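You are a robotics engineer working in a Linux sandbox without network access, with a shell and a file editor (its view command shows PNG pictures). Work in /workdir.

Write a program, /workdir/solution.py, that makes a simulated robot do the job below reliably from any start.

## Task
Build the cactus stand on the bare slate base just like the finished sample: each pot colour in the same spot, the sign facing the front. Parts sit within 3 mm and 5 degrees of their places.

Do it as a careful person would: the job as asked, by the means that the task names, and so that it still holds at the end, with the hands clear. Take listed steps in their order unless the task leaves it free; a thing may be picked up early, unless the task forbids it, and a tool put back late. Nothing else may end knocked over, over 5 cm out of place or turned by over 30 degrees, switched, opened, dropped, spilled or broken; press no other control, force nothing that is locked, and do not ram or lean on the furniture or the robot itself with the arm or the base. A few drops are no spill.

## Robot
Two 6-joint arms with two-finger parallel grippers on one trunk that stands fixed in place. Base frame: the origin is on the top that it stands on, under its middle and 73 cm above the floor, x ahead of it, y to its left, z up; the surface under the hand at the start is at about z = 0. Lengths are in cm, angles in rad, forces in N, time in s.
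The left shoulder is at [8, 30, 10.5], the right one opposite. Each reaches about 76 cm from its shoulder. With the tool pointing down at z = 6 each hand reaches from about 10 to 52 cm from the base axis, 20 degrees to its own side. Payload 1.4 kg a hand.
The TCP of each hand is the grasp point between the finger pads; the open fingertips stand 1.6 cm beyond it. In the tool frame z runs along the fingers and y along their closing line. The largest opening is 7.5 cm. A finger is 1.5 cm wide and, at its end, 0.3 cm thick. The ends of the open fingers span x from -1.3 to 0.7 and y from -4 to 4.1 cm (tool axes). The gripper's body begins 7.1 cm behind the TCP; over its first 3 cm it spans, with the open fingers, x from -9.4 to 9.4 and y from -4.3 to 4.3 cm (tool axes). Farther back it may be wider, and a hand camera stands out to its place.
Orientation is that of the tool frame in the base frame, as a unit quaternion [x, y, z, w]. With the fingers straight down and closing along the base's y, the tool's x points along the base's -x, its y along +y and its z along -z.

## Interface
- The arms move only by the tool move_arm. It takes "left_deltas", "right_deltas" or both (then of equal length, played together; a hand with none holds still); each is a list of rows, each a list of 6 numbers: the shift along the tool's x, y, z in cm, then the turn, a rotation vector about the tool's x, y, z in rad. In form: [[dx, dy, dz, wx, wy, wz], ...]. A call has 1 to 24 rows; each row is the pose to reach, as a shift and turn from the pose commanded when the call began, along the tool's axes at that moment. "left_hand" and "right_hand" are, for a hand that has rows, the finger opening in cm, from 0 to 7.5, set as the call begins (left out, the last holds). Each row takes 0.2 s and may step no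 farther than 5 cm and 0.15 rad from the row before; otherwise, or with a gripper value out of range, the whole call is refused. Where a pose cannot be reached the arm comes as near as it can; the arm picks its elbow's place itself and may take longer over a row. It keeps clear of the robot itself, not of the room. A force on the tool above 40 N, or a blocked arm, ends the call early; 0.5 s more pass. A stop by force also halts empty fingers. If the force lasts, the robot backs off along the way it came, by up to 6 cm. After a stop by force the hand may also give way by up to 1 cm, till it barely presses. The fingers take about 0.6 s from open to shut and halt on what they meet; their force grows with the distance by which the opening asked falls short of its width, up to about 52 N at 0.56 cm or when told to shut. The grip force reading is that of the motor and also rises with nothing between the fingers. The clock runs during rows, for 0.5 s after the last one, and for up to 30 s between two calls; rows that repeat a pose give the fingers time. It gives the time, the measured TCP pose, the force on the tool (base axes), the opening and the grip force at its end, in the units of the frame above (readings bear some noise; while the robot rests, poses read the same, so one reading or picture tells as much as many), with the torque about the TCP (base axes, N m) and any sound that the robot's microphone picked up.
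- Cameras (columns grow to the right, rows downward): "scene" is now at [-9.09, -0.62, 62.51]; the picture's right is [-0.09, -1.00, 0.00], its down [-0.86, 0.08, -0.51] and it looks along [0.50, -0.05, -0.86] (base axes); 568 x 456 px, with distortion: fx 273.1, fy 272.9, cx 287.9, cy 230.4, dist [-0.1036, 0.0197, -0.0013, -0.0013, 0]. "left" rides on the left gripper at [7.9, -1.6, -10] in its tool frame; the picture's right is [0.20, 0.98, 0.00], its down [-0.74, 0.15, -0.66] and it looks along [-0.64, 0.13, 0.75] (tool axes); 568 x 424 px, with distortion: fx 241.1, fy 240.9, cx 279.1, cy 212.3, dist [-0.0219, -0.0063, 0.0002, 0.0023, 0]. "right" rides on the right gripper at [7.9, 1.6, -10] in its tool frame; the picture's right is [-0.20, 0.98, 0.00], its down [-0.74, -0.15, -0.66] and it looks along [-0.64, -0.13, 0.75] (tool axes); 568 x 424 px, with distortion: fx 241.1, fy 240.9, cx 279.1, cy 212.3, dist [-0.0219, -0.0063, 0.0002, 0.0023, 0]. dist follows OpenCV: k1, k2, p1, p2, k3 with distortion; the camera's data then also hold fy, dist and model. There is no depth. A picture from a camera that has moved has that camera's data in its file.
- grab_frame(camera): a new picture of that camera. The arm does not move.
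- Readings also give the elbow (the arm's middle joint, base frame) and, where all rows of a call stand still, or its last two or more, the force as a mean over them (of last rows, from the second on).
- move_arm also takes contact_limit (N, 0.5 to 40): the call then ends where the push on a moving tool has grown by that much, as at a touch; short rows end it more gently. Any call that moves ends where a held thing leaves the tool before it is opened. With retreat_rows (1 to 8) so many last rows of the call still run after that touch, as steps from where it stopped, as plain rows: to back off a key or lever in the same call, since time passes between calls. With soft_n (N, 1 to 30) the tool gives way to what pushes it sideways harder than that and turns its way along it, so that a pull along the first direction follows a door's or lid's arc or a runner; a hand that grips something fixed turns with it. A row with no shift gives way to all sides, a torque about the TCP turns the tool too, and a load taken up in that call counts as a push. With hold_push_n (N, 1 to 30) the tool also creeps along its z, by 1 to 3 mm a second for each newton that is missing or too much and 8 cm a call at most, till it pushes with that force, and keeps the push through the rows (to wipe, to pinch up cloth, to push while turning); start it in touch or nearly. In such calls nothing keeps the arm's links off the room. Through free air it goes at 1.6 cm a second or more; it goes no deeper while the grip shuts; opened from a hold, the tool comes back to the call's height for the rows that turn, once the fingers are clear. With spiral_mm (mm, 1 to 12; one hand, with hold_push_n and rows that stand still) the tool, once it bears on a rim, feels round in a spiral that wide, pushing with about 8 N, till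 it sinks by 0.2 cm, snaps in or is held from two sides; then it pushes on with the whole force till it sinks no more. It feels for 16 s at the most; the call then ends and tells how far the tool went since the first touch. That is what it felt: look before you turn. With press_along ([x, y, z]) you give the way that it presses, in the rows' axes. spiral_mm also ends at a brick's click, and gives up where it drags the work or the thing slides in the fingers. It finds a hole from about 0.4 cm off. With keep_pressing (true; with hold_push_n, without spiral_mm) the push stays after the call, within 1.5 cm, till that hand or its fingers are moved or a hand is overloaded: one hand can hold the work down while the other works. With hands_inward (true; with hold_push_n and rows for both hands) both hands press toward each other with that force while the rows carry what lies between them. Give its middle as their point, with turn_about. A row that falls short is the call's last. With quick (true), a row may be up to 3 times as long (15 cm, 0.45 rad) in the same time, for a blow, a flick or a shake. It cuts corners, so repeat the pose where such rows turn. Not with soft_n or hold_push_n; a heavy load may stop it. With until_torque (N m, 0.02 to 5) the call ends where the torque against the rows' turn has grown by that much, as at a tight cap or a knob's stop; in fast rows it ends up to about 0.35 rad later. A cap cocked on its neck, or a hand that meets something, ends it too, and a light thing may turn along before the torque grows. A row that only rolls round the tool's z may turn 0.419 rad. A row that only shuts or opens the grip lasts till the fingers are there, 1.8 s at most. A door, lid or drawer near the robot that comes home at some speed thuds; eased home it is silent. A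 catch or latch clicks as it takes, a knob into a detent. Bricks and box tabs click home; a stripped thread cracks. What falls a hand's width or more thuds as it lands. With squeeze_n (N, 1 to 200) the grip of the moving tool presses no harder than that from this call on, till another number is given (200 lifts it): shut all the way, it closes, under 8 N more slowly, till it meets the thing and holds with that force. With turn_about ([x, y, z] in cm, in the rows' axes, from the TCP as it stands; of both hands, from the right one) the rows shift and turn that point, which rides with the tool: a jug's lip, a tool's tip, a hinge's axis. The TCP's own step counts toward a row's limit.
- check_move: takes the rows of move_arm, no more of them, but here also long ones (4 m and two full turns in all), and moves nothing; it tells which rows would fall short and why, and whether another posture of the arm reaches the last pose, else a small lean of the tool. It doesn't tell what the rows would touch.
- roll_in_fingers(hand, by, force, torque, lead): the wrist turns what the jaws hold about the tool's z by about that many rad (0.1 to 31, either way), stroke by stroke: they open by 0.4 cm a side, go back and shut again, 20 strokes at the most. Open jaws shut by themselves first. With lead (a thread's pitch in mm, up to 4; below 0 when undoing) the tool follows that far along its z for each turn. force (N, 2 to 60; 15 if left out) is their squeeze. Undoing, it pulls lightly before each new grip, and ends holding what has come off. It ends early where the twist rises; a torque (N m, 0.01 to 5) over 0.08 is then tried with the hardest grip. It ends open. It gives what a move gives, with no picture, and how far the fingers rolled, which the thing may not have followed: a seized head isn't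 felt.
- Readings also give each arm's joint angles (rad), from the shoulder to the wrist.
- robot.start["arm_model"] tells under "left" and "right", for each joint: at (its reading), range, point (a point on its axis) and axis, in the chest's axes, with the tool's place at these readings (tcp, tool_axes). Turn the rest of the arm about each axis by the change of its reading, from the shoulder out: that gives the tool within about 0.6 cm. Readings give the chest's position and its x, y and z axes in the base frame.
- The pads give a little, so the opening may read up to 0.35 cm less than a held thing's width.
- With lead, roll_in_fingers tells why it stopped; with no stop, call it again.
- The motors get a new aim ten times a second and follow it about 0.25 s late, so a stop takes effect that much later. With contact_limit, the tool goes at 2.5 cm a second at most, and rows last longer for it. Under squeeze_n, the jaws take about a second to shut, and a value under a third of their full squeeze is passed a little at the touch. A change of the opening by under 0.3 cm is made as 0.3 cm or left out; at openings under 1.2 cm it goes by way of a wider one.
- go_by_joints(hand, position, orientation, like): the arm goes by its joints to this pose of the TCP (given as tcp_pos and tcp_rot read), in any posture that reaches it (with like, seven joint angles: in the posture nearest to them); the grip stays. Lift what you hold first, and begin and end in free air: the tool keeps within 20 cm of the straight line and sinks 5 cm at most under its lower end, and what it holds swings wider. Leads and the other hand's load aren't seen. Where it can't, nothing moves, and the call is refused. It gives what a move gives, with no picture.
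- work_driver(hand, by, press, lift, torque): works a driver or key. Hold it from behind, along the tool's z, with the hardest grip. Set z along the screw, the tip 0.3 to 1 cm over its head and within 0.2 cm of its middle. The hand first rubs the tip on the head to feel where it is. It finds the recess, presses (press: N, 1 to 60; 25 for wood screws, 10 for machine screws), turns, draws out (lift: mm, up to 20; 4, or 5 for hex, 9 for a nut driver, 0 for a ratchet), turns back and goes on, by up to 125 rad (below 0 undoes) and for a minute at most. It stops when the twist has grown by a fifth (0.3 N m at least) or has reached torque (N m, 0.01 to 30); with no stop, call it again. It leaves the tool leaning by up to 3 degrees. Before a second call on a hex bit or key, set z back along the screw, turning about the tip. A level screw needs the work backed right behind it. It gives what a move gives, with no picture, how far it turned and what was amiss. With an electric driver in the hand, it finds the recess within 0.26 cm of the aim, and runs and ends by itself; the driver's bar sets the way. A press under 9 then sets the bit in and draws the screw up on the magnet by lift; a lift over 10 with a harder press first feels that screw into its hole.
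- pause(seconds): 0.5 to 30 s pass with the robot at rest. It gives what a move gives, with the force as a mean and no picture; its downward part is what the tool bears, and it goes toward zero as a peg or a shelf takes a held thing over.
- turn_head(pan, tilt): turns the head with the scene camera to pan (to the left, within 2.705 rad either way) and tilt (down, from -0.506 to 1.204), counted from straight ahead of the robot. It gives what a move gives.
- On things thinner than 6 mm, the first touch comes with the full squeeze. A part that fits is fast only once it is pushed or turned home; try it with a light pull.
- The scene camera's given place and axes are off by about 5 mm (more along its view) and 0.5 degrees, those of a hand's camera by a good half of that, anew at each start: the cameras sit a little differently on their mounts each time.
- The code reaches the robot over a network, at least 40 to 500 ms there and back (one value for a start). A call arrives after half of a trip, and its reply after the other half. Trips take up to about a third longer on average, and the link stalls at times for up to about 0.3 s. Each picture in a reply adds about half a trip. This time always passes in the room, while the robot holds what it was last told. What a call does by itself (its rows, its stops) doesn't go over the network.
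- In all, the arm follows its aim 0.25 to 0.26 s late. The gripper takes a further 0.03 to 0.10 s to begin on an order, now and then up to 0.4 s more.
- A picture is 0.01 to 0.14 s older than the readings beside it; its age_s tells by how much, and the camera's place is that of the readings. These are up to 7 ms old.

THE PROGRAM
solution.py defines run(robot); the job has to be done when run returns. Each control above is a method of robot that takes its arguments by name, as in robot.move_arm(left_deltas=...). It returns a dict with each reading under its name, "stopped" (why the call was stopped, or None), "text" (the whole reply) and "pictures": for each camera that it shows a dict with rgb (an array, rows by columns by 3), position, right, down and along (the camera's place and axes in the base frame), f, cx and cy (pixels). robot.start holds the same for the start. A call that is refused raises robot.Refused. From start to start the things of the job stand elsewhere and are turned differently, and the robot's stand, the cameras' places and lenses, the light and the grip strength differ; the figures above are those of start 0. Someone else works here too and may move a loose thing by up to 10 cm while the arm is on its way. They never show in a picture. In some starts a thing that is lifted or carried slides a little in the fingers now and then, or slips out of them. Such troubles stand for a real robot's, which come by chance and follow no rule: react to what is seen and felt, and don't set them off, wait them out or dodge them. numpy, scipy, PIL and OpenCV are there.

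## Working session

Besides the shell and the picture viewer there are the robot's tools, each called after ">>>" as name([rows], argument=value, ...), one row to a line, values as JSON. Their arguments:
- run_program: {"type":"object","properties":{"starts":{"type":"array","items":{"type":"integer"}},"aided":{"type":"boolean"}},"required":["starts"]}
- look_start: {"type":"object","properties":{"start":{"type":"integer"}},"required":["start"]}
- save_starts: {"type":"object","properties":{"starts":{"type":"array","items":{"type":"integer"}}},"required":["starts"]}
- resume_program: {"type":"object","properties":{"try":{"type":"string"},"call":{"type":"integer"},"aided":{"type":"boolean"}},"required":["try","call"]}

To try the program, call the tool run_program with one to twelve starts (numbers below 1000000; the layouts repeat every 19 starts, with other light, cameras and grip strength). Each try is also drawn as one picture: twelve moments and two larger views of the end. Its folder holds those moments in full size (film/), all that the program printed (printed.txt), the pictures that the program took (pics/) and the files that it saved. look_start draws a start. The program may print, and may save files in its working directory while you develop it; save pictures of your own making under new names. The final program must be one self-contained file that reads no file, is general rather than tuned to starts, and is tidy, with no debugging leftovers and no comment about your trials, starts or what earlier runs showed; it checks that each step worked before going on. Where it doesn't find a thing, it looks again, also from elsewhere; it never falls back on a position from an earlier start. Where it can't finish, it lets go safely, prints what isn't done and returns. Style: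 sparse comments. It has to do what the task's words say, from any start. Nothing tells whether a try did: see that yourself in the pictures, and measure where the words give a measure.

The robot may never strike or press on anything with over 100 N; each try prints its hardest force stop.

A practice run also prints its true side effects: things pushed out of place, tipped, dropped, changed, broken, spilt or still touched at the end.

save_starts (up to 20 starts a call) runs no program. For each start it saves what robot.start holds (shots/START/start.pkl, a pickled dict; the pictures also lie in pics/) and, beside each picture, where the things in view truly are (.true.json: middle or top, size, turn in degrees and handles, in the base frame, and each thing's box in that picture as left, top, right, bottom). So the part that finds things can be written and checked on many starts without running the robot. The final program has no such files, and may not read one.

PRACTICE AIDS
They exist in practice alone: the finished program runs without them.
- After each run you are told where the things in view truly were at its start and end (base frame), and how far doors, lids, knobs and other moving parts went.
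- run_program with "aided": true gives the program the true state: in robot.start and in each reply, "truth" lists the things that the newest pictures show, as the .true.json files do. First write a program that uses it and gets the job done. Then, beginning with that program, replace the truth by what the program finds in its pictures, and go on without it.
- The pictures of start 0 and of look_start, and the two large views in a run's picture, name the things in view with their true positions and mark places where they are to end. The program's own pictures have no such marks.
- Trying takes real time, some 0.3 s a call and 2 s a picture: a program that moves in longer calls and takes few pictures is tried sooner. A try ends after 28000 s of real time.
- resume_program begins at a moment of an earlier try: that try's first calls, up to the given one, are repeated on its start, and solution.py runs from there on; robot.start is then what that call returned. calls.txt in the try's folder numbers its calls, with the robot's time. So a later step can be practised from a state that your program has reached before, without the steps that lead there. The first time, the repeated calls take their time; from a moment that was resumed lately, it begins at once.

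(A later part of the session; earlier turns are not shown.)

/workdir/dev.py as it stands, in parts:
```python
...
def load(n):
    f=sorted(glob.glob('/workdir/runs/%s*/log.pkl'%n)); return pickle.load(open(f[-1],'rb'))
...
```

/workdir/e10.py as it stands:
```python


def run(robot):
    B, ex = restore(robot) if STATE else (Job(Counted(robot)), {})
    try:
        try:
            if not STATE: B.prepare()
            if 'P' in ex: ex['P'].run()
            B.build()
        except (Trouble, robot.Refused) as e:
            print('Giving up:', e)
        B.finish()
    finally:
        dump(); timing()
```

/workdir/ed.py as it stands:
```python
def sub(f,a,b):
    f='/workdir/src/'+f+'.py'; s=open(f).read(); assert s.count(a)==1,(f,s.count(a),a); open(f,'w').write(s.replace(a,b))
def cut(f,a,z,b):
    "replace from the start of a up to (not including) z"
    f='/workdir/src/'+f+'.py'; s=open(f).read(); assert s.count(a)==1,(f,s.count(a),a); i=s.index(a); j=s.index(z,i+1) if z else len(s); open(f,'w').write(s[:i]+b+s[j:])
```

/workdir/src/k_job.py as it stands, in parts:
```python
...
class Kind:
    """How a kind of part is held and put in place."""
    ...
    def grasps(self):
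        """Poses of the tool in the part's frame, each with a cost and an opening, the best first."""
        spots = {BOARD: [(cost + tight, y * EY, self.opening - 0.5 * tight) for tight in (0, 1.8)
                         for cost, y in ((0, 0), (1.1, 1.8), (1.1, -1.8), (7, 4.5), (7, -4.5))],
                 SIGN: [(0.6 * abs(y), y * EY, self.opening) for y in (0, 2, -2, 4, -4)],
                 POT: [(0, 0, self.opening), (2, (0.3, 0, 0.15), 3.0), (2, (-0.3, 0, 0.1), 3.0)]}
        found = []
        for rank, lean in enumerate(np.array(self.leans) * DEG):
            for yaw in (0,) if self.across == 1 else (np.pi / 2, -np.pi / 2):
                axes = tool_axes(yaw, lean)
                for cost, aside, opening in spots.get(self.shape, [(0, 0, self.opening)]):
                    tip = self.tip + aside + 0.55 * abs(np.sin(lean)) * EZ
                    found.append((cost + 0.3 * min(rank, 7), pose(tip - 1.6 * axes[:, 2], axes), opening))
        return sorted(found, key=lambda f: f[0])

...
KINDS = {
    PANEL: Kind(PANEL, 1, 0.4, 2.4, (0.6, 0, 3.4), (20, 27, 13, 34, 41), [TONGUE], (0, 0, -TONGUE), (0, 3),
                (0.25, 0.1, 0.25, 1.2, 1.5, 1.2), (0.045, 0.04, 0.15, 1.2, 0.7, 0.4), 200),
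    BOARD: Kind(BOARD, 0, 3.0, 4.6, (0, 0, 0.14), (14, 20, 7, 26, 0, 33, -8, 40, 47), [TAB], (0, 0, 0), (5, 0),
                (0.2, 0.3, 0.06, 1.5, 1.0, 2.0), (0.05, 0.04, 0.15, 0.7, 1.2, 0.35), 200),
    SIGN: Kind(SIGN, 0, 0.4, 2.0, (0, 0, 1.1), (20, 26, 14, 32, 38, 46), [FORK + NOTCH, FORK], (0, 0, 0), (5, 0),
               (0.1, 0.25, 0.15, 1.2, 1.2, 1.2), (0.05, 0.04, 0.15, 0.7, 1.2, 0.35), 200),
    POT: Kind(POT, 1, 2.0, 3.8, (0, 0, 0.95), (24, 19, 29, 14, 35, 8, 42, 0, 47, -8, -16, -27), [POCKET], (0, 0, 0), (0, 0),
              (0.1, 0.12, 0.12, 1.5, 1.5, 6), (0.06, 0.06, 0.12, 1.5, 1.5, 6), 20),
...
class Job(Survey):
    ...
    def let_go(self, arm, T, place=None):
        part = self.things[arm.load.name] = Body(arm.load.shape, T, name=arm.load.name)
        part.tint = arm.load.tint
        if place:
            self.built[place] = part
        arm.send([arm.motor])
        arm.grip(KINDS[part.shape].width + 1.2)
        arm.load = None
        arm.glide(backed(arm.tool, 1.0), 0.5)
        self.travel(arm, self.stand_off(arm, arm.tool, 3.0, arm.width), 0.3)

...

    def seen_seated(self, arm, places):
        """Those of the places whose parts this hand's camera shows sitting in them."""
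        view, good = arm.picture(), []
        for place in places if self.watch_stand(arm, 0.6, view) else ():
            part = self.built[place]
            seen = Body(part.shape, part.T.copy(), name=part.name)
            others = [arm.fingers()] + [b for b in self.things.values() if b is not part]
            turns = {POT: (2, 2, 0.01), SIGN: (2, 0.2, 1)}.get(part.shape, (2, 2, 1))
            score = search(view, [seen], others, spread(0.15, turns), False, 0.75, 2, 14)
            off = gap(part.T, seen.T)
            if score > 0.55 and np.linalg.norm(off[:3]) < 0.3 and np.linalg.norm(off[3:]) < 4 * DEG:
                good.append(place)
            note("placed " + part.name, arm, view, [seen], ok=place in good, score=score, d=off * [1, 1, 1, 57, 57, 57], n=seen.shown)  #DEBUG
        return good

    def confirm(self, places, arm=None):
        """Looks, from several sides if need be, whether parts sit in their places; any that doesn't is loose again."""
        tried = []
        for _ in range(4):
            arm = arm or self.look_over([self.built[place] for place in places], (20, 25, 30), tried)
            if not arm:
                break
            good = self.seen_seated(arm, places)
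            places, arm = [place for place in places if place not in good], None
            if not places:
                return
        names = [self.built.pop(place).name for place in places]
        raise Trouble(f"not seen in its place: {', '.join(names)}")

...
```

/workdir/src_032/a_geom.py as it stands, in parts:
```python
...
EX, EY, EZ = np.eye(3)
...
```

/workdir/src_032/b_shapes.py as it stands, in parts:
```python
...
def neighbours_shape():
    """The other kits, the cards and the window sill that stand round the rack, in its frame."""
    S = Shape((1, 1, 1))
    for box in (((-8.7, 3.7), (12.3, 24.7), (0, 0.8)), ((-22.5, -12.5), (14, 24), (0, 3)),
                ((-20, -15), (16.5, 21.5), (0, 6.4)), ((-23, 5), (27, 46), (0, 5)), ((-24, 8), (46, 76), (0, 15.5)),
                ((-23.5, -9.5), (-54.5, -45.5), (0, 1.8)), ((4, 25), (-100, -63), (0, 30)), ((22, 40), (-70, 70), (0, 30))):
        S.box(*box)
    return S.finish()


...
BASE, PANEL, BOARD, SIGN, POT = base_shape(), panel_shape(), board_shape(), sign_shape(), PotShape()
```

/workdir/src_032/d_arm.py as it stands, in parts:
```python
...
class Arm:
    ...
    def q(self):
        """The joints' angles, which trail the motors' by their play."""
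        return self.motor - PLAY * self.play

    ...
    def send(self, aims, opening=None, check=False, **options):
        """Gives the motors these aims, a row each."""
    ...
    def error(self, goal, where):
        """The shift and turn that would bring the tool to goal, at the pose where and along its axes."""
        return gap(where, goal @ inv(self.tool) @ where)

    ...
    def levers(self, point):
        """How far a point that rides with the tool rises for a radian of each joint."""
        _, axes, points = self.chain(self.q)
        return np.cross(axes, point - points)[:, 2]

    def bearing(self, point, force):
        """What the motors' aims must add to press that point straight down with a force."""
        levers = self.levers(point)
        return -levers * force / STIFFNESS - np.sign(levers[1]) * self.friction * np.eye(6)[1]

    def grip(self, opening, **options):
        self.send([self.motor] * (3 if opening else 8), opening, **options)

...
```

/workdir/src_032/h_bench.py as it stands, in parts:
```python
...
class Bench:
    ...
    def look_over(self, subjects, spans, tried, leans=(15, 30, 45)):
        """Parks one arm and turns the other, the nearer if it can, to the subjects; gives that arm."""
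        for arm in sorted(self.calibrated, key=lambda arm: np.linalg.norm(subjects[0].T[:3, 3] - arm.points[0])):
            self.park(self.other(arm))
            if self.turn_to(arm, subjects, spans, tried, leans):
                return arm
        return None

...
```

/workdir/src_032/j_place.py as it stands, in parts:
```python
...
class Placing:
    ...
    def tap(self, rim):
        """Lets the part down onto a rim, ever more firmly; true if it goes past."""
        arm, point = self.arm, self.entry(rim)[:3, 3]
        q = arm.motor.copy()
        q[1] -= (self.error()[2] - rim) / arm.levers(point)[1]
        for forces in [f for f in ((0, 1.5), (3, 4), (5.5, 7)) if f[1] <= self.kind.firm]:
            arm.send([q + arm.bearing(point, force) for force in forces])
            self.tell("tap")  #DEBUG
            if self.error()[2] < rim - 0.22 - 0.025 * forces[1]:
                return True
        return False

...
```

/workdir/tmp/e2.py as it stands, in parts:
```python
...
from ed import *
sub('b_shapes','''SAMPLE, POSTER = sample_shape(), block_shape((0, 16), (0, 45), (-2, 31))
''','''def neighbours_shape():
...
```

```bash
cd /workdir && python - <<'E'
import json,glob
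for s in (0,4,13,16,17):
    out={}
    for f in glob.glob(f'/workdir/shots/{s}/pics/*.true.json'):
        for o in json.load(open(f))['things']:
            out[o['name']]=o
    print(s,[(k[:14],o.get('centre'),o.get('size')) for k,o in out.items() if not any(w in k for w in('potted','panel','plant shelf','slate'))])
E
grep -h "survey" runs/032_start125/log.txt | head -2 | cut -c1-400
```

```text
0 [('little shop si', [41.5, -7.5, 1.7], [13.6, 0.4, 2.8]), ('white eaves fr', [42.3, 25.5, 0.4], [12.4, 12.4, 0.8]), ('gold finial', [41.6, 35.5, 1.3], [1.2, 1.2, 2.5]), ('glazed roof', [27.3, 26.0, 3.2], [9.9, 9.9, 6.4])]
4 [('little shop si', [41.5, -2.5, 1.7], [13.6, 0.4, 2.8]), ('white eaves fr', [42.3, 30.5, 0.4], [12.4, 12.4, 0.8]), ('finished sampl', [47.4, -30.9, 7.5], [15.0, 12.6, 15.0]), ('gold finial', [41.6, 40.5, 1.3], [1.2, 1.2, 2.5])]
13 [('little shop si', [41.5, -12.5, 1.7], [13.6, 0.4, 2.8]), ('gold finial', [41.6, 30.5, 1.3], [1.2, 1.2, 2.5]), ('seedling troug', [41.3, 37.3, 1.1], [5.6, 1.8, 2.1]), ('little potting', [47.3, 37.3, 2.5], [7.6, 3.0, 5.0])]
16 [('little shop si', [41.5, -12.5, 1.7], [13.6, 0.4, 2.8]), ('gold finial', [41.6, 30.5, 1.3], [1.2, 1.2, 2.5]), ('seedling troug', [41.3, 37.3, 1.1], [5.6, 1.8, 2.1]), ('little potting', [47.3, 37.3, 2.5], [7.6, 3.0, 5.0]), ('white eaves fr', [42.3, 20.5, 0.4], [12.4, 12.4, 0.8])]
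17 [('little shop si', [41.5, -17.5, 1.7], [13.6, 0.4, 2.8]), ('seedling troug', [41.3, 32.3, 1.1], [5.6, 1.8, 2.1]), ('little potting', [47.3, 32.3, 2.5], [7.6, 3.0, 5.0]), ('gold finial', [41.6, 25.5, 1.3], [1.2, 1.2, 2.5]), ('finished sampl', [46.8, -34.1, 7.5], [15.0, 12.6, 15.0])]
0 survey  things=[('panel 1', 43.9, 10.7, 2), ('panel 2', 44.1, 5.8, 2), ('rack', 44.0, 8.2, 2), ('holder', 41.0, -6.2, 2), ('sign', 41.0, -6.2, 2), ('base', 31.2, -9.8, 6), ('sample', 45.8, -34.8, -18), ('board 3', 12.5, -2.0, 39), ('board 4', 25.2, 7.0, -30), ('board 5', 34.2, 10.5, 3), ('pot 6', 43.0, -17.5, 0), ('pot 7', 23.2, -29.5, 0), ('pot 8', 14.2, -26.2, 0), ('pot 9', 12.2, -13.2, 0), ('
```

>>> look_start(start=13)

```text
t: 0.0
left_tcp_pos: [39.85, 29.41, 11.48]
left_tcp_rot: [-0.001, 1.0, -0.006, -0.005]
left_contact_force: [-0.6, 0.1, -0.9]
left_wrist_torque: [0.0, -0.03, 0.01]
left_gripper_width: 7.5
left_gripper_force: 0.0
left_joint angles: [0.01, 0.44, 0.0, 1.328, 1.382, 1.559, 0.012]
left_elbow: [19.21, 29.9, 34.39]
right_tcp_pos: [39.78, -29.5, 12.23]
right_tcp_rot: [0.002, 1.0, 0.004, -0.01]
right_contact_force: [0.3, 0.1, 0.5]
right_wrist_torque: [0.05, 0.03, 0.01]
right_gripper_width: 7.5
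right_gripper_force: 0.0
right_joint angles: [0.009, 0.45, 0.0, 1.286, 1.424, 1.562, 0.012]
right_elbow: [19.5, -29.89, 34.29]
chest position: [0.0, -0.01, 10.48]
chest axes: [[1.0, 0.0, 0.0], [0.0, 1.0, 0.0], [0.0, 0.0, 1.0]]
head pan, tilt: [-0.3, 1.122]
pictures: runs/036_start13/pics/000_scene.png, runs/036_start13/pics/000_right.png, runs/036_start13/pics/000_left.png
```

View /workdir/runs/036_start13/pics/000_scene.png

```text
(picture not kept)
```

```bash
cd /workdir && wc -l solution.py && diff -r src src_032 && echo same
```

```text
2210 solution.py
same
```

```bash
cd /workdir && python - <<'E'
from ed import *
sub('k_job','POT: Kind(POT, 1, 2.0, 3.8, (0, 0, 0.95),','POT: Kind(POT, 1, 2.0, 3.8, (0, 0, 1.2),')
sub('k_job','''        arm.send([arm.motor])
        arm.grip(KINDS''','''        arm.send([arm.motor - 0.7 * (part.shape is POT) * arm.bearing(T[:3, 3], 0)])
        arm.grip(KINDS''')
sub('j_place','''        q[1] -= (self.error()[2] - rim) / arm.levers(point)[1]''','''        q[1] -= (self.error()[2] - rim + 0.15 * (self.kind.shape is POT)) / arm.levers(point)[1]''')
sub('k_job','def seen_seated(self, arm, places):','def seen_seated(self, arm, places, doubted):')
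sub('k_job','if score > 0.55 and np.linalg.norm(off[:3]) < 0.3','if score > (0.67 if doubted and part.shape is POT else 0.55) and np.linalg.norm(off[:3]) < 0.3')
sub('k_job','''        for _ in range(4):
            arm = arm or self.look_over([self.built''','''        for looks in range(4):
            arm = arm or self.look_over([self.built''')
sub('k_job','good = self.seen_seated(arm, places)','good = self.seen_seated(arm, places, looks > 0)')
sub('b_shapes','''((22, 40), (-70, 70), (0, 30))):''','''((22, 40), (-70, 70), (0, 30)),
                ((8.7, 11.7), (-20.5, -9.5), (0, 4.2))):''')
E
grep -n "POT: \[(0, 0" src/k_job.py; (python p1.py 0 1 2 3 4 5 6 7 8 9 > tmp/p1a.txt &  python p1.py 10 11 12 13 14 15 16 17 18 > tmp/p1b.txt; wait); cat tmp/p1a.txt tmp/p1b.txt
```

```text
21:                 POT: [(0, 0, self.opening), (2, (0.3, 0, 0.15), 3.0), (2, (-0.3, 0, 0.1), 3.0)]}
0 32 bo[ 8. -7.] r 3.8/26/4.6
1 34 
2 34 po[ 16. -28.] l 3.6/47/3.8
3 31 po[ 16. -26.] l 3.3/47/3.8
4 22 
5 31 po[ 13. -21.] l 3.4/35/3.8
6 28 bo[44. 14.] l 3.5/14/3.7
7 27 bo[45. 14.] l 3.6/14/4.6
8 29 po[ 12. -20.] l 4.8/35/3.8
9 23 
10 19 
11 46 po[ 14. -27.] l 6.6/47/3.0
12 30 
13 47 
14 78 po relay [ 14. -28.]| r 4.8/-27/3.8[ 21. -24.]
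15 25 
16 19 
17 90 bo[34. -2.] r 3.7/7/3.7|po[ 16. -26.] r 3.2/-8/3.8|po relay [ 13. -38.]| r 6.7/-16/3.0[ 27. -33.]
18 21 
```

```bash
cd /workdir && cat src/a_geom.py src/c_vision.py src/c_visionz.py src/f_calib.py; cat fin.py mk.py z_run.py
```

```text
import collections
import contextlib
import copy
import functools
import itertools

import cv2
import numpy as np
from scipy import ndimage
from scipy.optimize import linear_sum_assignment
from scipy.spatial import ConvexHull, Delaunay
from scipy.spatial.distance import cdist, pdist
from scipy.spatial.transform import Rotation

EX, EY, EZ = np.eye(3)
DEG = np.pi / 180


# ---------------------------------------------------------------- geometry

def unit(v):
    v = np.asarray(v, float)
    return v / (np.linalg.norm(v, axis=-1, keepdims=True) + 1e-12)


def rot(w):
    return cv2.Rodrigues(np.array(w, float))[0]


def rotvec(R):
    v = np.array([R[2, 1] - R[1, 2], R[0, 2] - R[2, 0], R[1, 0] - R[0, 1]]) / 2
    sin, cos = np.sqrt(v @ v), (np.trace(R) - 1) / 2
    if cos < -0.9:
        return Rotation.from_matrix(R).as_rotvec()
    return v * np.arctan2(sin, cos) / max(sin, 1e-12)


def frame(x, y, z):
    return Rotation.from_matrix(np.array([x, y, z], float).T).as_matrix()


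def pose(p=(0, 0, 0), R=None):
    T = np.eye(4)
    T[:3, 3] = p
    if R is not None:
        T[:3, :3] = R
    return T


def flat_pose(x, y, yaw, z=0.0):
    return pose((x, y, z), rot(EZ * yaw))


def inv(T):
    return pose(-T[:3, :3].T @ T[:3, 3], T[:3, :3].T)


def apply(T, P):
    return np.asarray(P, float) @ T[:3, :3].T + T[:3, 3]


def nudge(T, d):
    """T shifted and turned along its own axes."""
    return T @ pose(d[:3], rot(d[3:]))


def gap(A, B):
    """The nudge that takes A to B."""
    D = inv(A) @ B
    return np.r_[D[:3, 3], rotvec(D[:3, :3])]


def shifted(T, d):
    return pose(T[:3, 3] + d, T[:3, :3])


def yaw_of(T):
    return np.arctan2(T[1, 0], T[0, 0])


def tilt_of(T):
    return np.arccos(np.clip(T[2, 2], -1, 1))


def wrap(a):
    return (a + np.pi) % (2 * np.pi) - np.pi


def tool_axes(yaw, lean=0.0):
    """Fingers down, heading along yaw, their tips swung ahead by lean."""
    return rot(EZ * yaw) @ rot(-EY * lean) @ np.diag([-1.0, 1.0, -1.0])


def spread(shift, turn):
    """Information matrix of a pose that is known to so many cm and degrees."""
    s = np.r_[np.ones(3) * shift, np.ones(3) * turn * DEG]
    return np.diag(1 / s ** 2)


# ---------------------------------------------------------------- fitting shapes to pictures

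LIGHT, WARMTH, GREENNESS, REDNESS = (0.3, 0.4, 0.3), (1, 0, -1), (-0.5, 1, -0.5), (1, -1, 0)


class View:
    def __init__(self, pic):
        self.rgb = np.ascontiguousarray(pic["rgb"][..., :3]).astype(np.float32)
        self.h, self.w = self.rgb.shape[:2]
        self.f = np.array([pic["f"], pic.get("fy", pic["f"])], float)
        self.c = np.array([pic["cx"], pic["cy"]], float)
        self.dist = np.array(pic.get("dist", np.zeros(5)), float)
        self.told = pose(pic["position"], frame(pic["right"], pic["down"], pic["along"]))
        self.T = self.told.copy()

    def pixels(self, Q):
        """Pixels of points in the camera's frame; far off the picture if they are behind it."""
        z = np.maximum(Q[..., 2], 1e-3)
        x, y = Q[..., 0] / z, Q[..., 1] / z
        k1, k2, p1, p2, k3 = self.dist
        r = np.minimum(x * x + y * y, 3.0)
        g = 1 + r * (k1 + r * (k2 + r * k3))
        u = x * g + 2 * p1 * x * y + p2 * (r + 2 * x * x)
        v = y * g + 2 * p2 * x * y + p1 * (r + 2 * y * y)
        uv = np.stack([u, v], -1) * self.f + self.c
        return np.where((Q[..., 2:] > 0.5) & (r[..., None] < 3.0), uv, -1e4)

    def project(self, P):
        return self.pixels(apply(inv(self.T), P))

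    def rays(self, uv):
        K = np.array([[self.f[0], 0, self.c[0]], [0, self.f[1], self.c[1]], [0, 0, 1]])
        n = cv2.undistortPoints(np.asarray(uv, float).reshape(-1, 1, 2), K, self.dist)[:, 0]
        return unit(np.c_[n, np.ones(len(n))]) @ self.T[:3, :3].T

    def on_level(self, uv, z):
        d = self.rays(uv)
        return self.T[:3, 3] + d * ((z - self.T[2, 3]) / d[:, 2])[:, None]

    def inside(self, uv, edge=3):
        return (uv[..., 0] > edge) & (uv[..., 0] < self.w - 1 - edge) & \
               (uv[..., 1] > edge) & (uv[..., 1] < self.h - 1 - edge)

    def sample(self, uv, image=None):
        image = self.rgb if image is None else image
        m = np.asarray(uv, np.float32).reshape(-1, 2)
        n = len(m)
        m = np.pad(m, ((0, -n % 512 or 512), (0, 0))).reshape(-1, 512, 2)
        out = cv2.remap(image, m, None, cv2.INTER_LINEAR, borderMode=cv2.BORDER_REPLICATE)
        return out.reshape((-1,) + image.shape[2:])[:n].reshape(np.shape(uv)[:-1] + image.shape[2:])


class Body:
    """A shape at a pose in the room, or in the camera's frame if it rides with the hand."""

    def __init__(self, shape, T, info=None, rides=False, name=""):
        self.shape, self.T, self.info, self.rides, self.name = shape, T, info, rides, name
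        self.seen = self.shown = self.missed = 0
        self.tint, self.studied = None, False

    def in_camera(self, view):
        return self.T if self.rides else inv(view.T) @ self.T

    def in_room(self, view):
        return view.T @ self.T if self.rides else self.T


def hidden(view, Q, bodies, own=None, margin=0.1):
    """Which of the points Q (camera's frame) lie behind one of the bodies."""
    out = np.zeros(len(Q), bool)
    for b in bodies:
        if not len(b.shape.planes) or not len(Q):
            continue
        M = inv(b.in_camera(view))
        grow = -0.02 if b is own else margin + b.shape.halo
        d = apply(M, Q) - M[:3, 3]
        length = np.linalg.norm(d, axis=1)
        to = b.shape.centre - M[:3, 3]
        near = np.linalg.norm(np.cross(d, to), axis=1) < (b.shape.radius + 2 * abs(grow)) * length
        idx = np.flatnonzero(near & ~out)
        if not len(idx):
            continue
        N, off = b.shape.planes[..., :3], b.shape.planes[..., 3]
        start = N @ M[:3, 3] + off - grow
        slope = np.einsum("spk,nk->nsp", N, d[idx])
        slope = np.where(np.abs(slope) < 1e-9, 1e-9, slope)
        t = -start / slope
        enter = np.where(slope < 0, t, 0).max(2)
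        leave = np.where(slope > 0, t, 9).min(2)
        stop = 1 - (0.03 if b is own else 2.5 * grow) / length[idx]
        out[idx] = ((enter < leave) & (enter < stop[:, None])).any(1)
    return out


def outline(view, body, bodies, margin=0.1):
    """The body's edge points that the view shows: places, tangents, outward ways and kinds."""
    C = body.in_camera(view)
    eye = inv(C)[:3, 3]
    P, D, N1, N2, kind, ids = body.shape.points(eye)
    look = unit(eye - P)
    f1, f2 = (N1 * look).sum(1), (N2 * look).sum(1)
    front, both = np.maximum(f1, f2) > 0.04, np.minimum(f1, f2) > 0.03
    keep = np.select([kind == SOLID, kind == LIMB], [front, front & (np.minimum(f1, f2) < -0.02)], f1 > 0.15)
    first = ((f1 >= f2) | ((kind != SOLID) & (kind != LIMB)))[:, None]
    face, out = np.where(first, N1, N2), np.where(first, N2, N1)
    out = unit(out - (out * face).sum(1)[:, None] * face)
    kind = np.where((kind == SOLID) & both, CREASE, np.where(kind == RIM, SOLID, kind))
    depth = np.linalg.norm(eye - P, axis=1)
    Q = apply(C, P)
    uv = view.pixels(Q)
    along = (view.pixels(Q + 0.01 * D @ C[:3, :3].T) - uv) / 0.01
    keep &= view.inside(uv) & (np.linalg.norm(along, axis=1) > 0.25 * view.f[0] / depth)
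    idx = np.flatnonzero(keep)
    idx = idx[~hidden(view, Q[idx], bodies, body, margin)]
    P, Q, uv, along = P[idx], Q[idx], uv[idx], along[idx]
    size = np.linalg.norm(along, axis=1) * body.shape.step
    t = unit(along)
    n = np.c_[t[:, 1], -t[:, 0]]
    away = view.pixels(Q + 0.01 * out[idx] @ C[:3, :3].T) - uv
    n *= np.where((away * n).sum(1) < 0, -1, 1)[:, None]
    return dict(P=P, uv=uv, t=t, n=n, kind=kind[idx], size=size, ids=ids[idx])


def own_colour(view, body, e):
    """The body's colour as this camera shows it, as a unit vector."""
    m = unit(body.shape.colour)
    k = e["kind"] <= DARK
    c = view.sample(e["uv"][k] - 2.5 * e["n"][k])
    c = unit(c[c.sum(1) > 90])
    for width in (0.13, 0.08, 0.06):
        near = c[np.linalg.norm(c - m, axis=1) < width]
        if len(near) >= 8:
            m = unit(np.median(near, 0))
    return m


def edge_strength(view, body, e, reach):
    """How much each place across each edge point looks like that edge."""
    s = np.arange(-reach - 3, reach + 3.01, 0.5)
    uv = e["uv"][:, None] + s[None, :, None] * e["n"][:, None]
    side = e["t"][:, None] * np.clip(e["size"] / 3, 0.5, 1.5)[:, None, None]
    I = (view.sample(uv) + view.sample(uv + side) + view.sample(uv - side)) / 3
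    G = ndimage.gaussian_filter1d(I, 1.6, axis=1, order=1) * 2
    I = ndimage.gaussian_filter1d(I, 1.6, axis=1)
    m = own_colour(view, body, e)
    off = I - (I @ m)[..., None] * m
    angle = np.linalg.norm(off, axis=2) / (np.linalg.norm(I, axis=2) + 15)
    inner, outer = np.roll(angle, 4, 1), np.roll(angle, -4, 1)
    mine = 1 / (1 + (inner / 0.09) ** 4)
    rise = (G * unit(np.roll(off, -5, 1) - np.roll(off, 5, 1))).sum(2)
    bright = G @ m
    shade = 0.5 * np.abs(bright) * mine / (1 + (outer / 0.12) ** 4)
    kind, middle = e["kind"][:, None], len(s) // 2
    e["blank"] = (e["kind"] <= CREASE) & (np.maximum(inner, outer)[:, middle] < 0.08) | (e["kind"] == FAINT)
    S = np.select(
        [kind == SOLID, kind == CREASE, kind == DARK, kind == WARM],
        [np.maximum(2.5 * rise * mine * np.clip((outer - inner) / 0.04, 0, 1), 0.6 * shade),
         shade,
         -bright * mine,
         1.5 * (G @ np.array([0.7, 0.0, -0.7]))],
        np.linalg.norm(G, axis=2))
    S = np.where(view.inside(uv, 1), np.maximum(S, 0), 0)
    return s[6:-6], S[:, 6:-6]


def edge_offsets(s, S, width):
    peak = (S[:, 1:-1] >= S[:, :-2]) & (S[:, 1:-1] > S[:, 2:])
    score = np.where(peak, np.minimum(S[:, 1:-1], 25 + 0.2 * S[:, 1:-1]), 0) * np.exp(-0.5 * (s[1:-1] / width) ** 2)
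    k = score.argmax(1) + 1
    i = np.arange(len(S))
    a, b, c = S[i, k - 1], S[i, k], S[i, k + 1]
    frac = 0.5 * (a - c) / np.minimum(a - 2 * b + c, -1e-6)
    return s[k] + 0.5 * np.clip(frac, -0.5, 0.5), np.where(score.max(1) > 0, b, 0)


def edge_slopes(view, body, e):
    """Pixels that each edge point moves outward per nudge of the body and of the camera."""
    C = body.in_camera(view)
    Q = apply(C, e["P"])
    g = np.stack([((view.pixels(Q + 0.001 * a) - e["uv"]) * e["n"]).sum(1) for a in np.eye(3)], 1) / 0.001
    gb = g @ C[:3, :3]
    return np.c_[gb, np.cross(e["P"], gb)], -np.c_[g, np.cross(Q, g)]


def fit(view, bodies, others=(), cam_info=None, reaches=(8, 5, 3, 2, 2), origin=None):
    """Moves the camera (if cam_info is given) and the bodies that have an info onto the picture's edges."""
    everything = list(bodies) + list(others)
    free = [b for b in bodies if b.info is not None]
    n = 6 * len(free) + 6
    means = [view.T.copy()] + [b.T.copy() for b in free]
    if origin is not None:
        means[int(cam_info is None)] = origin
    prior = np.zeros((n, n))
    for k, info in enumerate([np.eye(6) * 1e12 if cam_info is None else cam_info] + [b.info for b in free]):
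        prior[6 * k:6 * k + 6, 6 * k:6 * k + 6] = info
    H = prior
    for reach in reaches:
        rows, offs, weights, owners = [], [], [], []
        for b in bodies:
            e = outline(view, b, everything, 0.06 + 0.02 * reach)
            b.shown, b.seen, b.edges = len(e["P"]), 0, e
            if not b.shown:
                continue
            d, strength = edge_offsets(*edge_strength(view, b, e, reach), 0.6 * reach + 0.3)
            Jb, Jc = edge_slopes(view, b, e)
            J = np.zeros((len(d), n))
            if not b.rides:
                J[:, :6] = Jc
            if b in free:
                k = 6 + 6 * free.index(b)
                J[:, k:k + 6] = Jb
            w = np.where(strength > 2.5, strength ** 2 / (strength ** 2 + 64), 0) * np.minimum(e["size"] / 3, 1.5)
            e["d"], e["w"] = d, w * np.where(np.isin(e["kind"], (CREASE, FAINT)), 0.5, 1)
            rows.append(J), offs.append(d), weights.append(e["w"]), owners.append(b)
        if not rows:
            break
        J, d, w = np.vstack(rows), np.concatenate(offs), np.concatenate(weights)
        back = np.concatenate([gap(T, M) for T, M in zip([view.T] + [b.T for b in free], means)])
        x = np.zeros(n)
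        for scale in np.array([1, 0.7, 0.5, 0.35, 0.3, 0.25, 0.25]) * reach:
            W = w / (1 + ((d - J @ x) / scale) ** 2) ** 2 / (0.3 * reach) ** 2
            H = prior + J.T @ (J * W[:, None])
            x = np.linalg.solve(H, J.T @ (W * d) + prior @ back)
        view.T = nudge(view.T, x[:6])
        for k, b in enumerate(free):
            b.T = nudge(b.T, x[6 * k + 6:6 * k + 12])
        for b, Jb in zip(owners, rows):
            e = b.edges
            e["d"] = e["d"] - Jb @ x
            e["good"] = (np.abs(e["d"]) < 0.9) & (e["w"] > 0)
            b.seen = int(e["good"].sum())
            b.shown = len(Jb) - int(0.6 * (e["blank"] & ~e["good"]).sum())
    cov = np.linalg.inv(H)
    view.cov = cov[:6, :6]
    for k, b in enumerate(free):
        b.cov = cov[6 * k + 6:6 * k + 12, 6 * k + 6:6 * k + 12]


def seek(view, bodies, others, info, move_camera, reach=24, rounds=2):
    """Coarse search for the camera's pose, or the first body's, within what info allows."""
    rng = np.random.default_rng(0)
    everything = list(bodies) + list(others)
    start = (view.T if move_camera else bodies[0].T).copy()
    for _ in range(rounds):
        Js, Ss = [], []
        for b in bodies:
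            e = outline(view, b, everything, 0.25)
            if len(e["P"]):
                s, S = edge_strength(view, b, e, reach)
                Js.append(edge_slopes(view, b, e)[1 if move_camera else 0])
                Ss.append(S / (S + 10) * np.minimum(e["size"] / 3, 1.5)[:, None])
        if not Js:
            return
        J, S = np.vstack(Js), np.vstack(Ss)
        pick = rng.permutation(len(J))[:300]
        J, S = J[pick], S[pick]
        back = gap(view.T if move_camera else bodies[0].T, start)
        mean, cov = np.zeros(6), np.linalg.inv(info)
        for blur in np.geomspace(reach / 5, 0.8, 7):
            B = np.pad(ndimage.gaussian_filter1d(S, 2 * blur, axis=1) * (1 + blur / 1.5), ((0, 0), (1, 1)))
            X = rng.multivariate_normal(mean, cov, 1200, method="cholesky")
            k = np.clip(np.round((X @ J.T + reach) * 2).astype(int) + 1, 0, B.shape[1] - 1)
            score = B[np.arange(len(J)), k].sum(1) - 0.5 * np.einsum("ni,ij,nj->n", X - back, info, X - back)
            best = X[np.argsort(-score)[:30]]
            mean = best[:10].mean(0)
            cov = 1.5 * np.cov(best.T) + 0.05 * cov
        if move_camera:
            view.T = nudge(view.T, mean)
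        else:
            bodies[0].T = nudge(bodies[0].T, mean)
        reach = max(8, reach // 2)


def planted(view, pot):
    """How much greener a pot's middle is than its soil."""
    def redness(P):
        return np.median(np.log(view.sample(view.project(apply(pot.in_room(view), P))) + 12) @ REDNESS)

    eye = inv(pot.in_camera(view))[:3, 3]
    near = np.arctan2(eye[1], eye[0]) + np.linspace(-1.2, 1.2, 7)
    soil = np.c_[0.72 * np.cos(near), 0.72 * np.sin(near), np.full(7, POT_TOP - 0.1)]
    return redness(soil) - redness(circle(0, 0, 2.3, 0.15, 6))


def match(view, bodies, others):
    """The share of the fitted bodies' edges that the picture shows; less for a pot with no plant in it."""
    first = bodies[0]
    score = sum(b.seen for b in bodies) / max(sum(b.shown for b in bodies), 30)
    if first.shape is POT and not hidden(view, apply(first.in_camera(view), [2.3 * EZ]), others)[0]:
        score -= 0.3 - np.clip(planted(view, first), 0, 0.3)
    return score


def search(view, bodies, others, info, move_camera, enough=0.8, tries=6, reach=24):
    """Fits the camera or the first body, from more and more starting points; gives the best match."""
    rng = np.random.default_rng(1)
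    holder = view if move_camera else bodies[0]
    start, found = holder.T.copy(), []
    if not move_camera:
        holder.info = info
    for k in range(tries + 1):
        holder.T = nudge(start, rng.multivariate_normal(np.zeros(6), np.linalg.inv(info)) * (k > 1))
        if k:
            seek(view, bodies, others, info, move_camera, reach, 2 + (reach > 30))
        fit(view, bodies, others, info if move_camera else None, origin=start)
        score, moved = match(view, bodies, others), gap(start, holder.T)
        found.append((score - 0.005 * moved @ info @ moved, score, holder.T))
        if found[-1][0] >= enough:
            break
    _, score, holder.T = max(found, key=lambda f: f[0])
    if holder.T is not found[-1][2]:
        fit(view, bodies, others, info if move_camera else None, (2, 2), start)
    if not move_camera:
        holder.info = None
    return score


# ---------------------------------------------------------------- finding things on the table

def probes(hue, contrast, points, *ways, signed=True):
    """Pairs of places, the first of which has that much more of a hue than the second."""
    return [(hue, contrast, signed, np.array(p, float), np.add(p, way)) for p in points for way in ways]


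def border(hue, contrast, x, y, z, width, signed=True):
    out = []
    for s in (1, -1):
        across, along = np.linspace(0.7 - y, y - 0.7, int(y / 1.2) + 1), np.linspace(0.7 - x, x - 0.7, int(x / 1.5) + 2)
        out += probes(hue, contrast, [(s * (x - width), v, z) for v in across], (2 * s * width, 0, 0), signed=signed)
        out += probes(hue, contrast, [(u, s * (y - width), z) for u in along], (0, 2 * s * width, 0), signed=signed)
    return out


def stand_pattern(panels=(), levels=()):
    """A base with panels on these sides and boards on these levels."""
    out = 2 * probes(WARMTH, 0.25, [(-5.67, y, BASE_TOP) for y in (-3, -1.5, 0, 1.5, 3)], 1.1 * EX)
    slots = [(x, s * SLOT_Y, BASE_TOP) for x in (-2.3, -0.4, 1.6, 3.5) for s in (1, -1) if s not in panels]
    out += probes(LIGHT, -0.3, slots, 0.9 * EY, -0.9 * EY)
    out += [p for p in border(WARMTH, 0.25, 6.3, 7.5, BASE_TOP, 0.9, False) if not levels or p[3][0] < -3]
    for k, s in itertools.product(levels, (1, -1)):
        x, z = STEP_X[k] + SLOT_X, STEP_Z[k] + BASE_TOP + BOARD_TOP
        out += probes(GREENNESS, 0.15, [(x + u, s * 6.4, z) for u in (-1, 1)], s * EY)
        out += probes(GREENNESS, 0.15, [(x - 1, s * y, z) for y in (0.5, 4.4)], -2.2 * EX)
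        out += probes(GREENNESS, 0.1, [(x + 1, s * 4.4, z)], EX)
    return out


def board_pattern():
    pockets = probes(GREENNESS, -0.12, [(0, y, BOARD_TOP) for y in (POCKET_Y, -POCKET_Y)], 1.6 * EY, -1.6 * EY)
    return pockets + border(GREENNESS, 0.15, 1.5, 6.8, BOARD_TOP, 0.45)


def rack_pattern():
    out = border(REDNESS, 0.2, 4.6, 4.6, RACK_TOP, 0.6)
    for (x, z), s in itertools.product(zip(STEP_X[:2], STEP_Z), (1, -1)):
        out += 2 * probes(LIGHT, 0.2, [(x, s * RACK_Y, RACK_TOP + z + 0.4)], -2 * s * EY)
    return out


def holder_pattern():
    out = probes(REDNESS, 0.25, [(-0.9, y, 0.85) for y in np.linspace(-7, 7, 8)], -1.4 * EX)
    out += probes(REDNESS, 0.1, [(-0.9, y, 0.85) for y in np.linspace(-4, 4, 6)], (0.7, 0, 1.1))
    for s in (1, -1):
        out += probes(REDNESS, 0.25, [(x, s * 7.3, 0.85) for x in (-0.6, 0, 0.6)], s * EY)
        out += probes(REDNESS, 0.25, [(0, s * y, 3.0) for y in (3, 6)], 1.2 * EX)
    return out + probes(LIGHT, -0.2, [(-0.2, 0, 1.7)], 3.7 * EY, -3.7 * EY)


class Chart:
    """A picture laid flat on level planes, so that a pattern can be tried at every place at once."""
    CELL, EDGE = 0.25, 44

    def __init__(self, view, x=(3, 66), y=(-50, 40)):
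        self.view, self.log = view, np.log(cv2.GaussianBlur(view.rgb, (0, 0), 0.5) + 12)
        axes = [np.arange(low / self.CELL - self.EDGE, high / self.CELL + self.EDGE) * self.CELL for low, high in (x, y)]
        self.grid, self.levels = np.stack(np.meshgrid(*axes, [0.0], indexing="ij"), -1)[:, :, 0], {}

    def level(self, z, hue=None):
        if (z, hue) not in self.levels:
            if hue is None:
                uv = self.view.project(self.grid + z * EZ)
                self.levels[z, hue] = self.view.sample(uv, self.log) * self.view.inside(uv, 0)[..., None]
            else:
                self.levels[z, hue] = self.level(z) @ np.float32(hue)
        return self.levels[z, hue]

    def at(self, p, hue=None):
        i, j = np.round(p[:2] / self.CELL).astype(int) + self.EDGE
        level = self.level(round(p[2], 1), hue)
        return level[i:i + len(level) - 2 * self.EDGE, j:j + level.shape[1] - 2 * self.EDGE]

    def peaks(self, score, yaw, apart, least):
        score = cv2.GaussianBlur(score, (0, 0), 0.7)
        top = np.argwhere((score == ndimage.maximum_filter(score, int(2 * apart / self.CELL))) & (score > least))
        found = [(score[i, j], flat_pose(*self.grid[i + self.EDGE, j + self.EDGE, :2], yaw[i, j])) for i, j in top]
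        return sorted(found, key=lambda f: -f[0])

    def find(self, pattern, span, least):
        """Likely poses of a pattern that is turned by up to span degrees, with their scores, the best first."""
        yaws, scores = np.arange(-span, span + 1, 3) * DEG, []
        for yaw in yaws:
            R, score = rot(EZ * yaw), 0
            for hue, contrast, signed, p, q in pattern:
                d = (self.at(R @ p, hue) - self.at(R @ q, hue)) * np.float32(1 / contrast)
                score = score + np.tanh(d if signed else np.abs(d))
            scores.append(score / len(pattern))
        return self.peaks(np.max(scores, 0), yaws[np.argmax(scores, 0)], 1.5, least)

    def find_pots(self, least):
        """Discs with a green middle that stand out from the bare table or mat all round."""
        def differ(a, b):
            hues = np.float32([LIGHT, WARMTH, GREENNESS]).T * np.float32([0.6, 0.7, 2])
            return np.sort(np.linalg.norm((a - b) @ hues, axis=-1), 0)

        rim, near, far = (np.array([self.at(p) for p in circle(0, 0, z, r, 12)])
                          for z, r in ((1.8, 0.75), (1.5, 1.8), (1.5, 2.8)))
        plant = (self.at(2.2 * EZ) + self.at(2.6 * EZ)) / 2
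        green = np.tanh(np.sort((plant - rim) @ np.float32(GREENNESS), 0)[3] / 0.1)
        edged = np.tanh(differ(rim, near)[2] / 0.25)
        tinted = np.tanh(np.abs(near @ np.float32(WARMTH)).mean(0) / 0.3)
        busy = np.tanh(differ(near, far)[:8].mean(0) / 0.1)
        score = (green + edged + 1.2 * tinted - 0.8 * busy) / 3
        return self.peaks(score, np.zeros_like(score), 1.6, least)


def pot_tint(view, pot):
    """The colour of a pot's near wall, as numbers that lie close together for pots of one colour."""
    eye = inv(pot.in_camera(view))[:3, 3]
    P = [(r * np.cos(a), r * np.sin(a), z) for a in np.arctan2(eye[1], eye[0]) + np.linspace(-0.7, 0.7, 7)
         for r, z in ((0.8, 0.8), (0.83, 1.0), (1.0, 1.5), (1.0, 1.65))]
    colour = np.log(view.sample(view.project(apply(pot.in_room(view), P))) + 12)
    return np.median(colour @ np.array([LIGHT, WARMTH, REDNESS]).T, 0) * [0.5, 0.7, 1]


# ---------------------------------------------------------------- calibration

def looking_at(arm, target, axes, span, below=20 * DEG):
    """Tool pose whose camera has the target at that span, below the fingers."""
    ray = axes @ arm.mount[:3, :3] @ np.array([0, -np.sin(below), np.cos(below)])
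    return pose(target - span * ray - axes @ arm.mount[:3, 3], axes)


def seat_camera(arm, views):
    """Finds where the camera sits, from how it shows the fingers."""
    found = []
    for view in views:
        fingers = arm.fingers()
        if search(view, [fingers], (), spread(0.3, 0.05), False, 0.7, 2, 14) > 0.5:
            found.append(fingers.T[:3, 3])
    if found:
        arm.mount = inv(pose(np.median(found, 0), arm.mount[:3, :3].T))


class Calibration:
    """Fits an arm's errors to where its camera was seen to be over the base."""
    NOISE = np.diag(np.r_[[0.04] * 3, [0.12 * DEG] * 3] ** 2)

    def __init__(self, arm, base):
        self.arm, self.base, self.shots, self.H = arm, base.copy(), [], np.diag(1 / UNUSUAL ** 2)

    def slopes(self, q):
        T, *near = [inv(self.base) @ self.arm.tool_at(q, self.arm.errors + d) @ self.arm.mount
                    for d in np.eye(25, 24, -1) * 1e-5]
        return T, np.array([gap(T, N) for N in near]).T / 1e-5

    def doubt(self, q):
        J = self.slopes(q)[1]
        return J @ np.linalg.solve(self.H, J.T) + self.NOISE

    def choose(self, candidates, count):
        slopes, H, chosen = [self.slopes(q)[1] for q in candidates], self.H.copy(), []
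        W = np.linalg.inv(self.NOISE)
        for _ in range(min(count, len(candidates))):
            gain = [-np.inf if k in chosen else np.linalg.slogdet(H + J.T @ W @ J)[1] for k, J in enumerate(slopes)]
            chosen.append(int(np.argmax(gain)))
            H += slopes[chosen[-1]].T @ W @ slopes[chosen[-1]]
        return [candidates[k] for k in chosen]

    def add(self, camera, cov):
        self.shots.append((self.arm.q, camera, np.linalg.inv(cov + self.NOISE)))
        for again in (0, 1, 1):
            self.H, pull = np.diag(1 / UNUSUAL ** 2), (USUAL - self.arm.errors) / UNUSUAL ** 2
            for q, seen, W in self.shots:
                T, J = self.slopes(q)
                e = gap(T, seen)
                W = W / (1 + again * (e @ W @ e) / 64)
                self.H, pull = self.H + J.T @ W @ J, pull + J.T @ W @ e
            self.arm.errors = self.arm.errors + np.linalg.solve(self.H, pull)
import glob,re,sys,py_compile
s=''.join(open(f).read() for f in sorted(glob.glob('/workdir/src/[a-z]_*.py')))+open('/workdir/z_run.py').read()
s=re.sub(r'\n\n#DEBUG>.*?#<DEBUG\n','',s,flags=re.S)
s=''.join(l for l in s.splitlines(True) if '#DEBUG' not in l)
s=re.sub(r'\n\n\n(?=    )','\n\n',s)
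out=sys.argv[1] if len(sys.argv)>1 else '/workdir/solution.py'
open(out,'w').write(s); py_compile.compile(out,doraise=True)
import sys,glob,base64,zlib
parts=[open(f).read() for f in sorted(glob.glob('/workdir/src/[a-z]_*.py'))]
state=None
for a in sys.argv[1:]:
    if a.endswith('.pkl'): state=base64.b64encode(zlib.compress(open(a,'rb').read())).decode()
    else: parts.append(open(a).read())
if len(sys.argv)>1: parts.append('\nSTATE = %r\n'%state)
open('/workdir/solution.py','w').write(''.join(parts))
import py_compile; py_compile.compile('/workdir/solution.py',doraise=True)


def run(robot):
    job = Job(robot)
    try:
        job.prepare()
        job.build()
    except (Trouble, robot.Refused) as trouble:
        print(f"Giving up: {trouble}")
    job.finish()
```

```bash
cd /workdir && python - <<'E'
from ed import *
sub('k_job','POT: [(0, 0, self.opening), (2, (0.3, 0, 0.15), 3.0)','POT: [(0, 0.22 * EZ, self.opening), (2, (0.3, 0, 0.15), 3.0)')
sub('k_job','tip = self.tip + aside + 0.55 * abs(np.sin(lean)) * EZ','tip = self.tip + aside + 0.55 * abs(np.sin(lean)) * (self.shape is not POT) * EZ')
E
(python p1.py 2 3 5 8 11 > tmp/p1a.txt &  python p1.py 14 15 17 > tmp/p1b.txt; wait); cat tmp/p1a.txt tmp/p1b.txt; python mk.py x_dev.py e10.py; cp -r src src_037
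```

```text
2 34 po[ 16. -28.] l 3.9/47/3.8
3 34 po[ 16. -26.] l 3.6/47/3.8
5 29 po[ 13. -21.] r 3.5/0/3.8
8 32 po[ 12. -20.] l 4.9/35/3.8
11 97 po relay [ 14. -27.]| r 5.5/-16/3.8[ 33. -24.]
14 87 po relay [ 14. -28.]| r 4.8/-27/3.8[ 21. -24.]
15 26 po[ 12. -20.] l 3.0/29/3.8
17 99 bo[34. -2.] r 3.7/7/3.7|po[ 16. -26.] r 3.3/-8/3.8|po relay [ 13. -38.]| r 6.7/-16/3.0[ 27. -33.]
```

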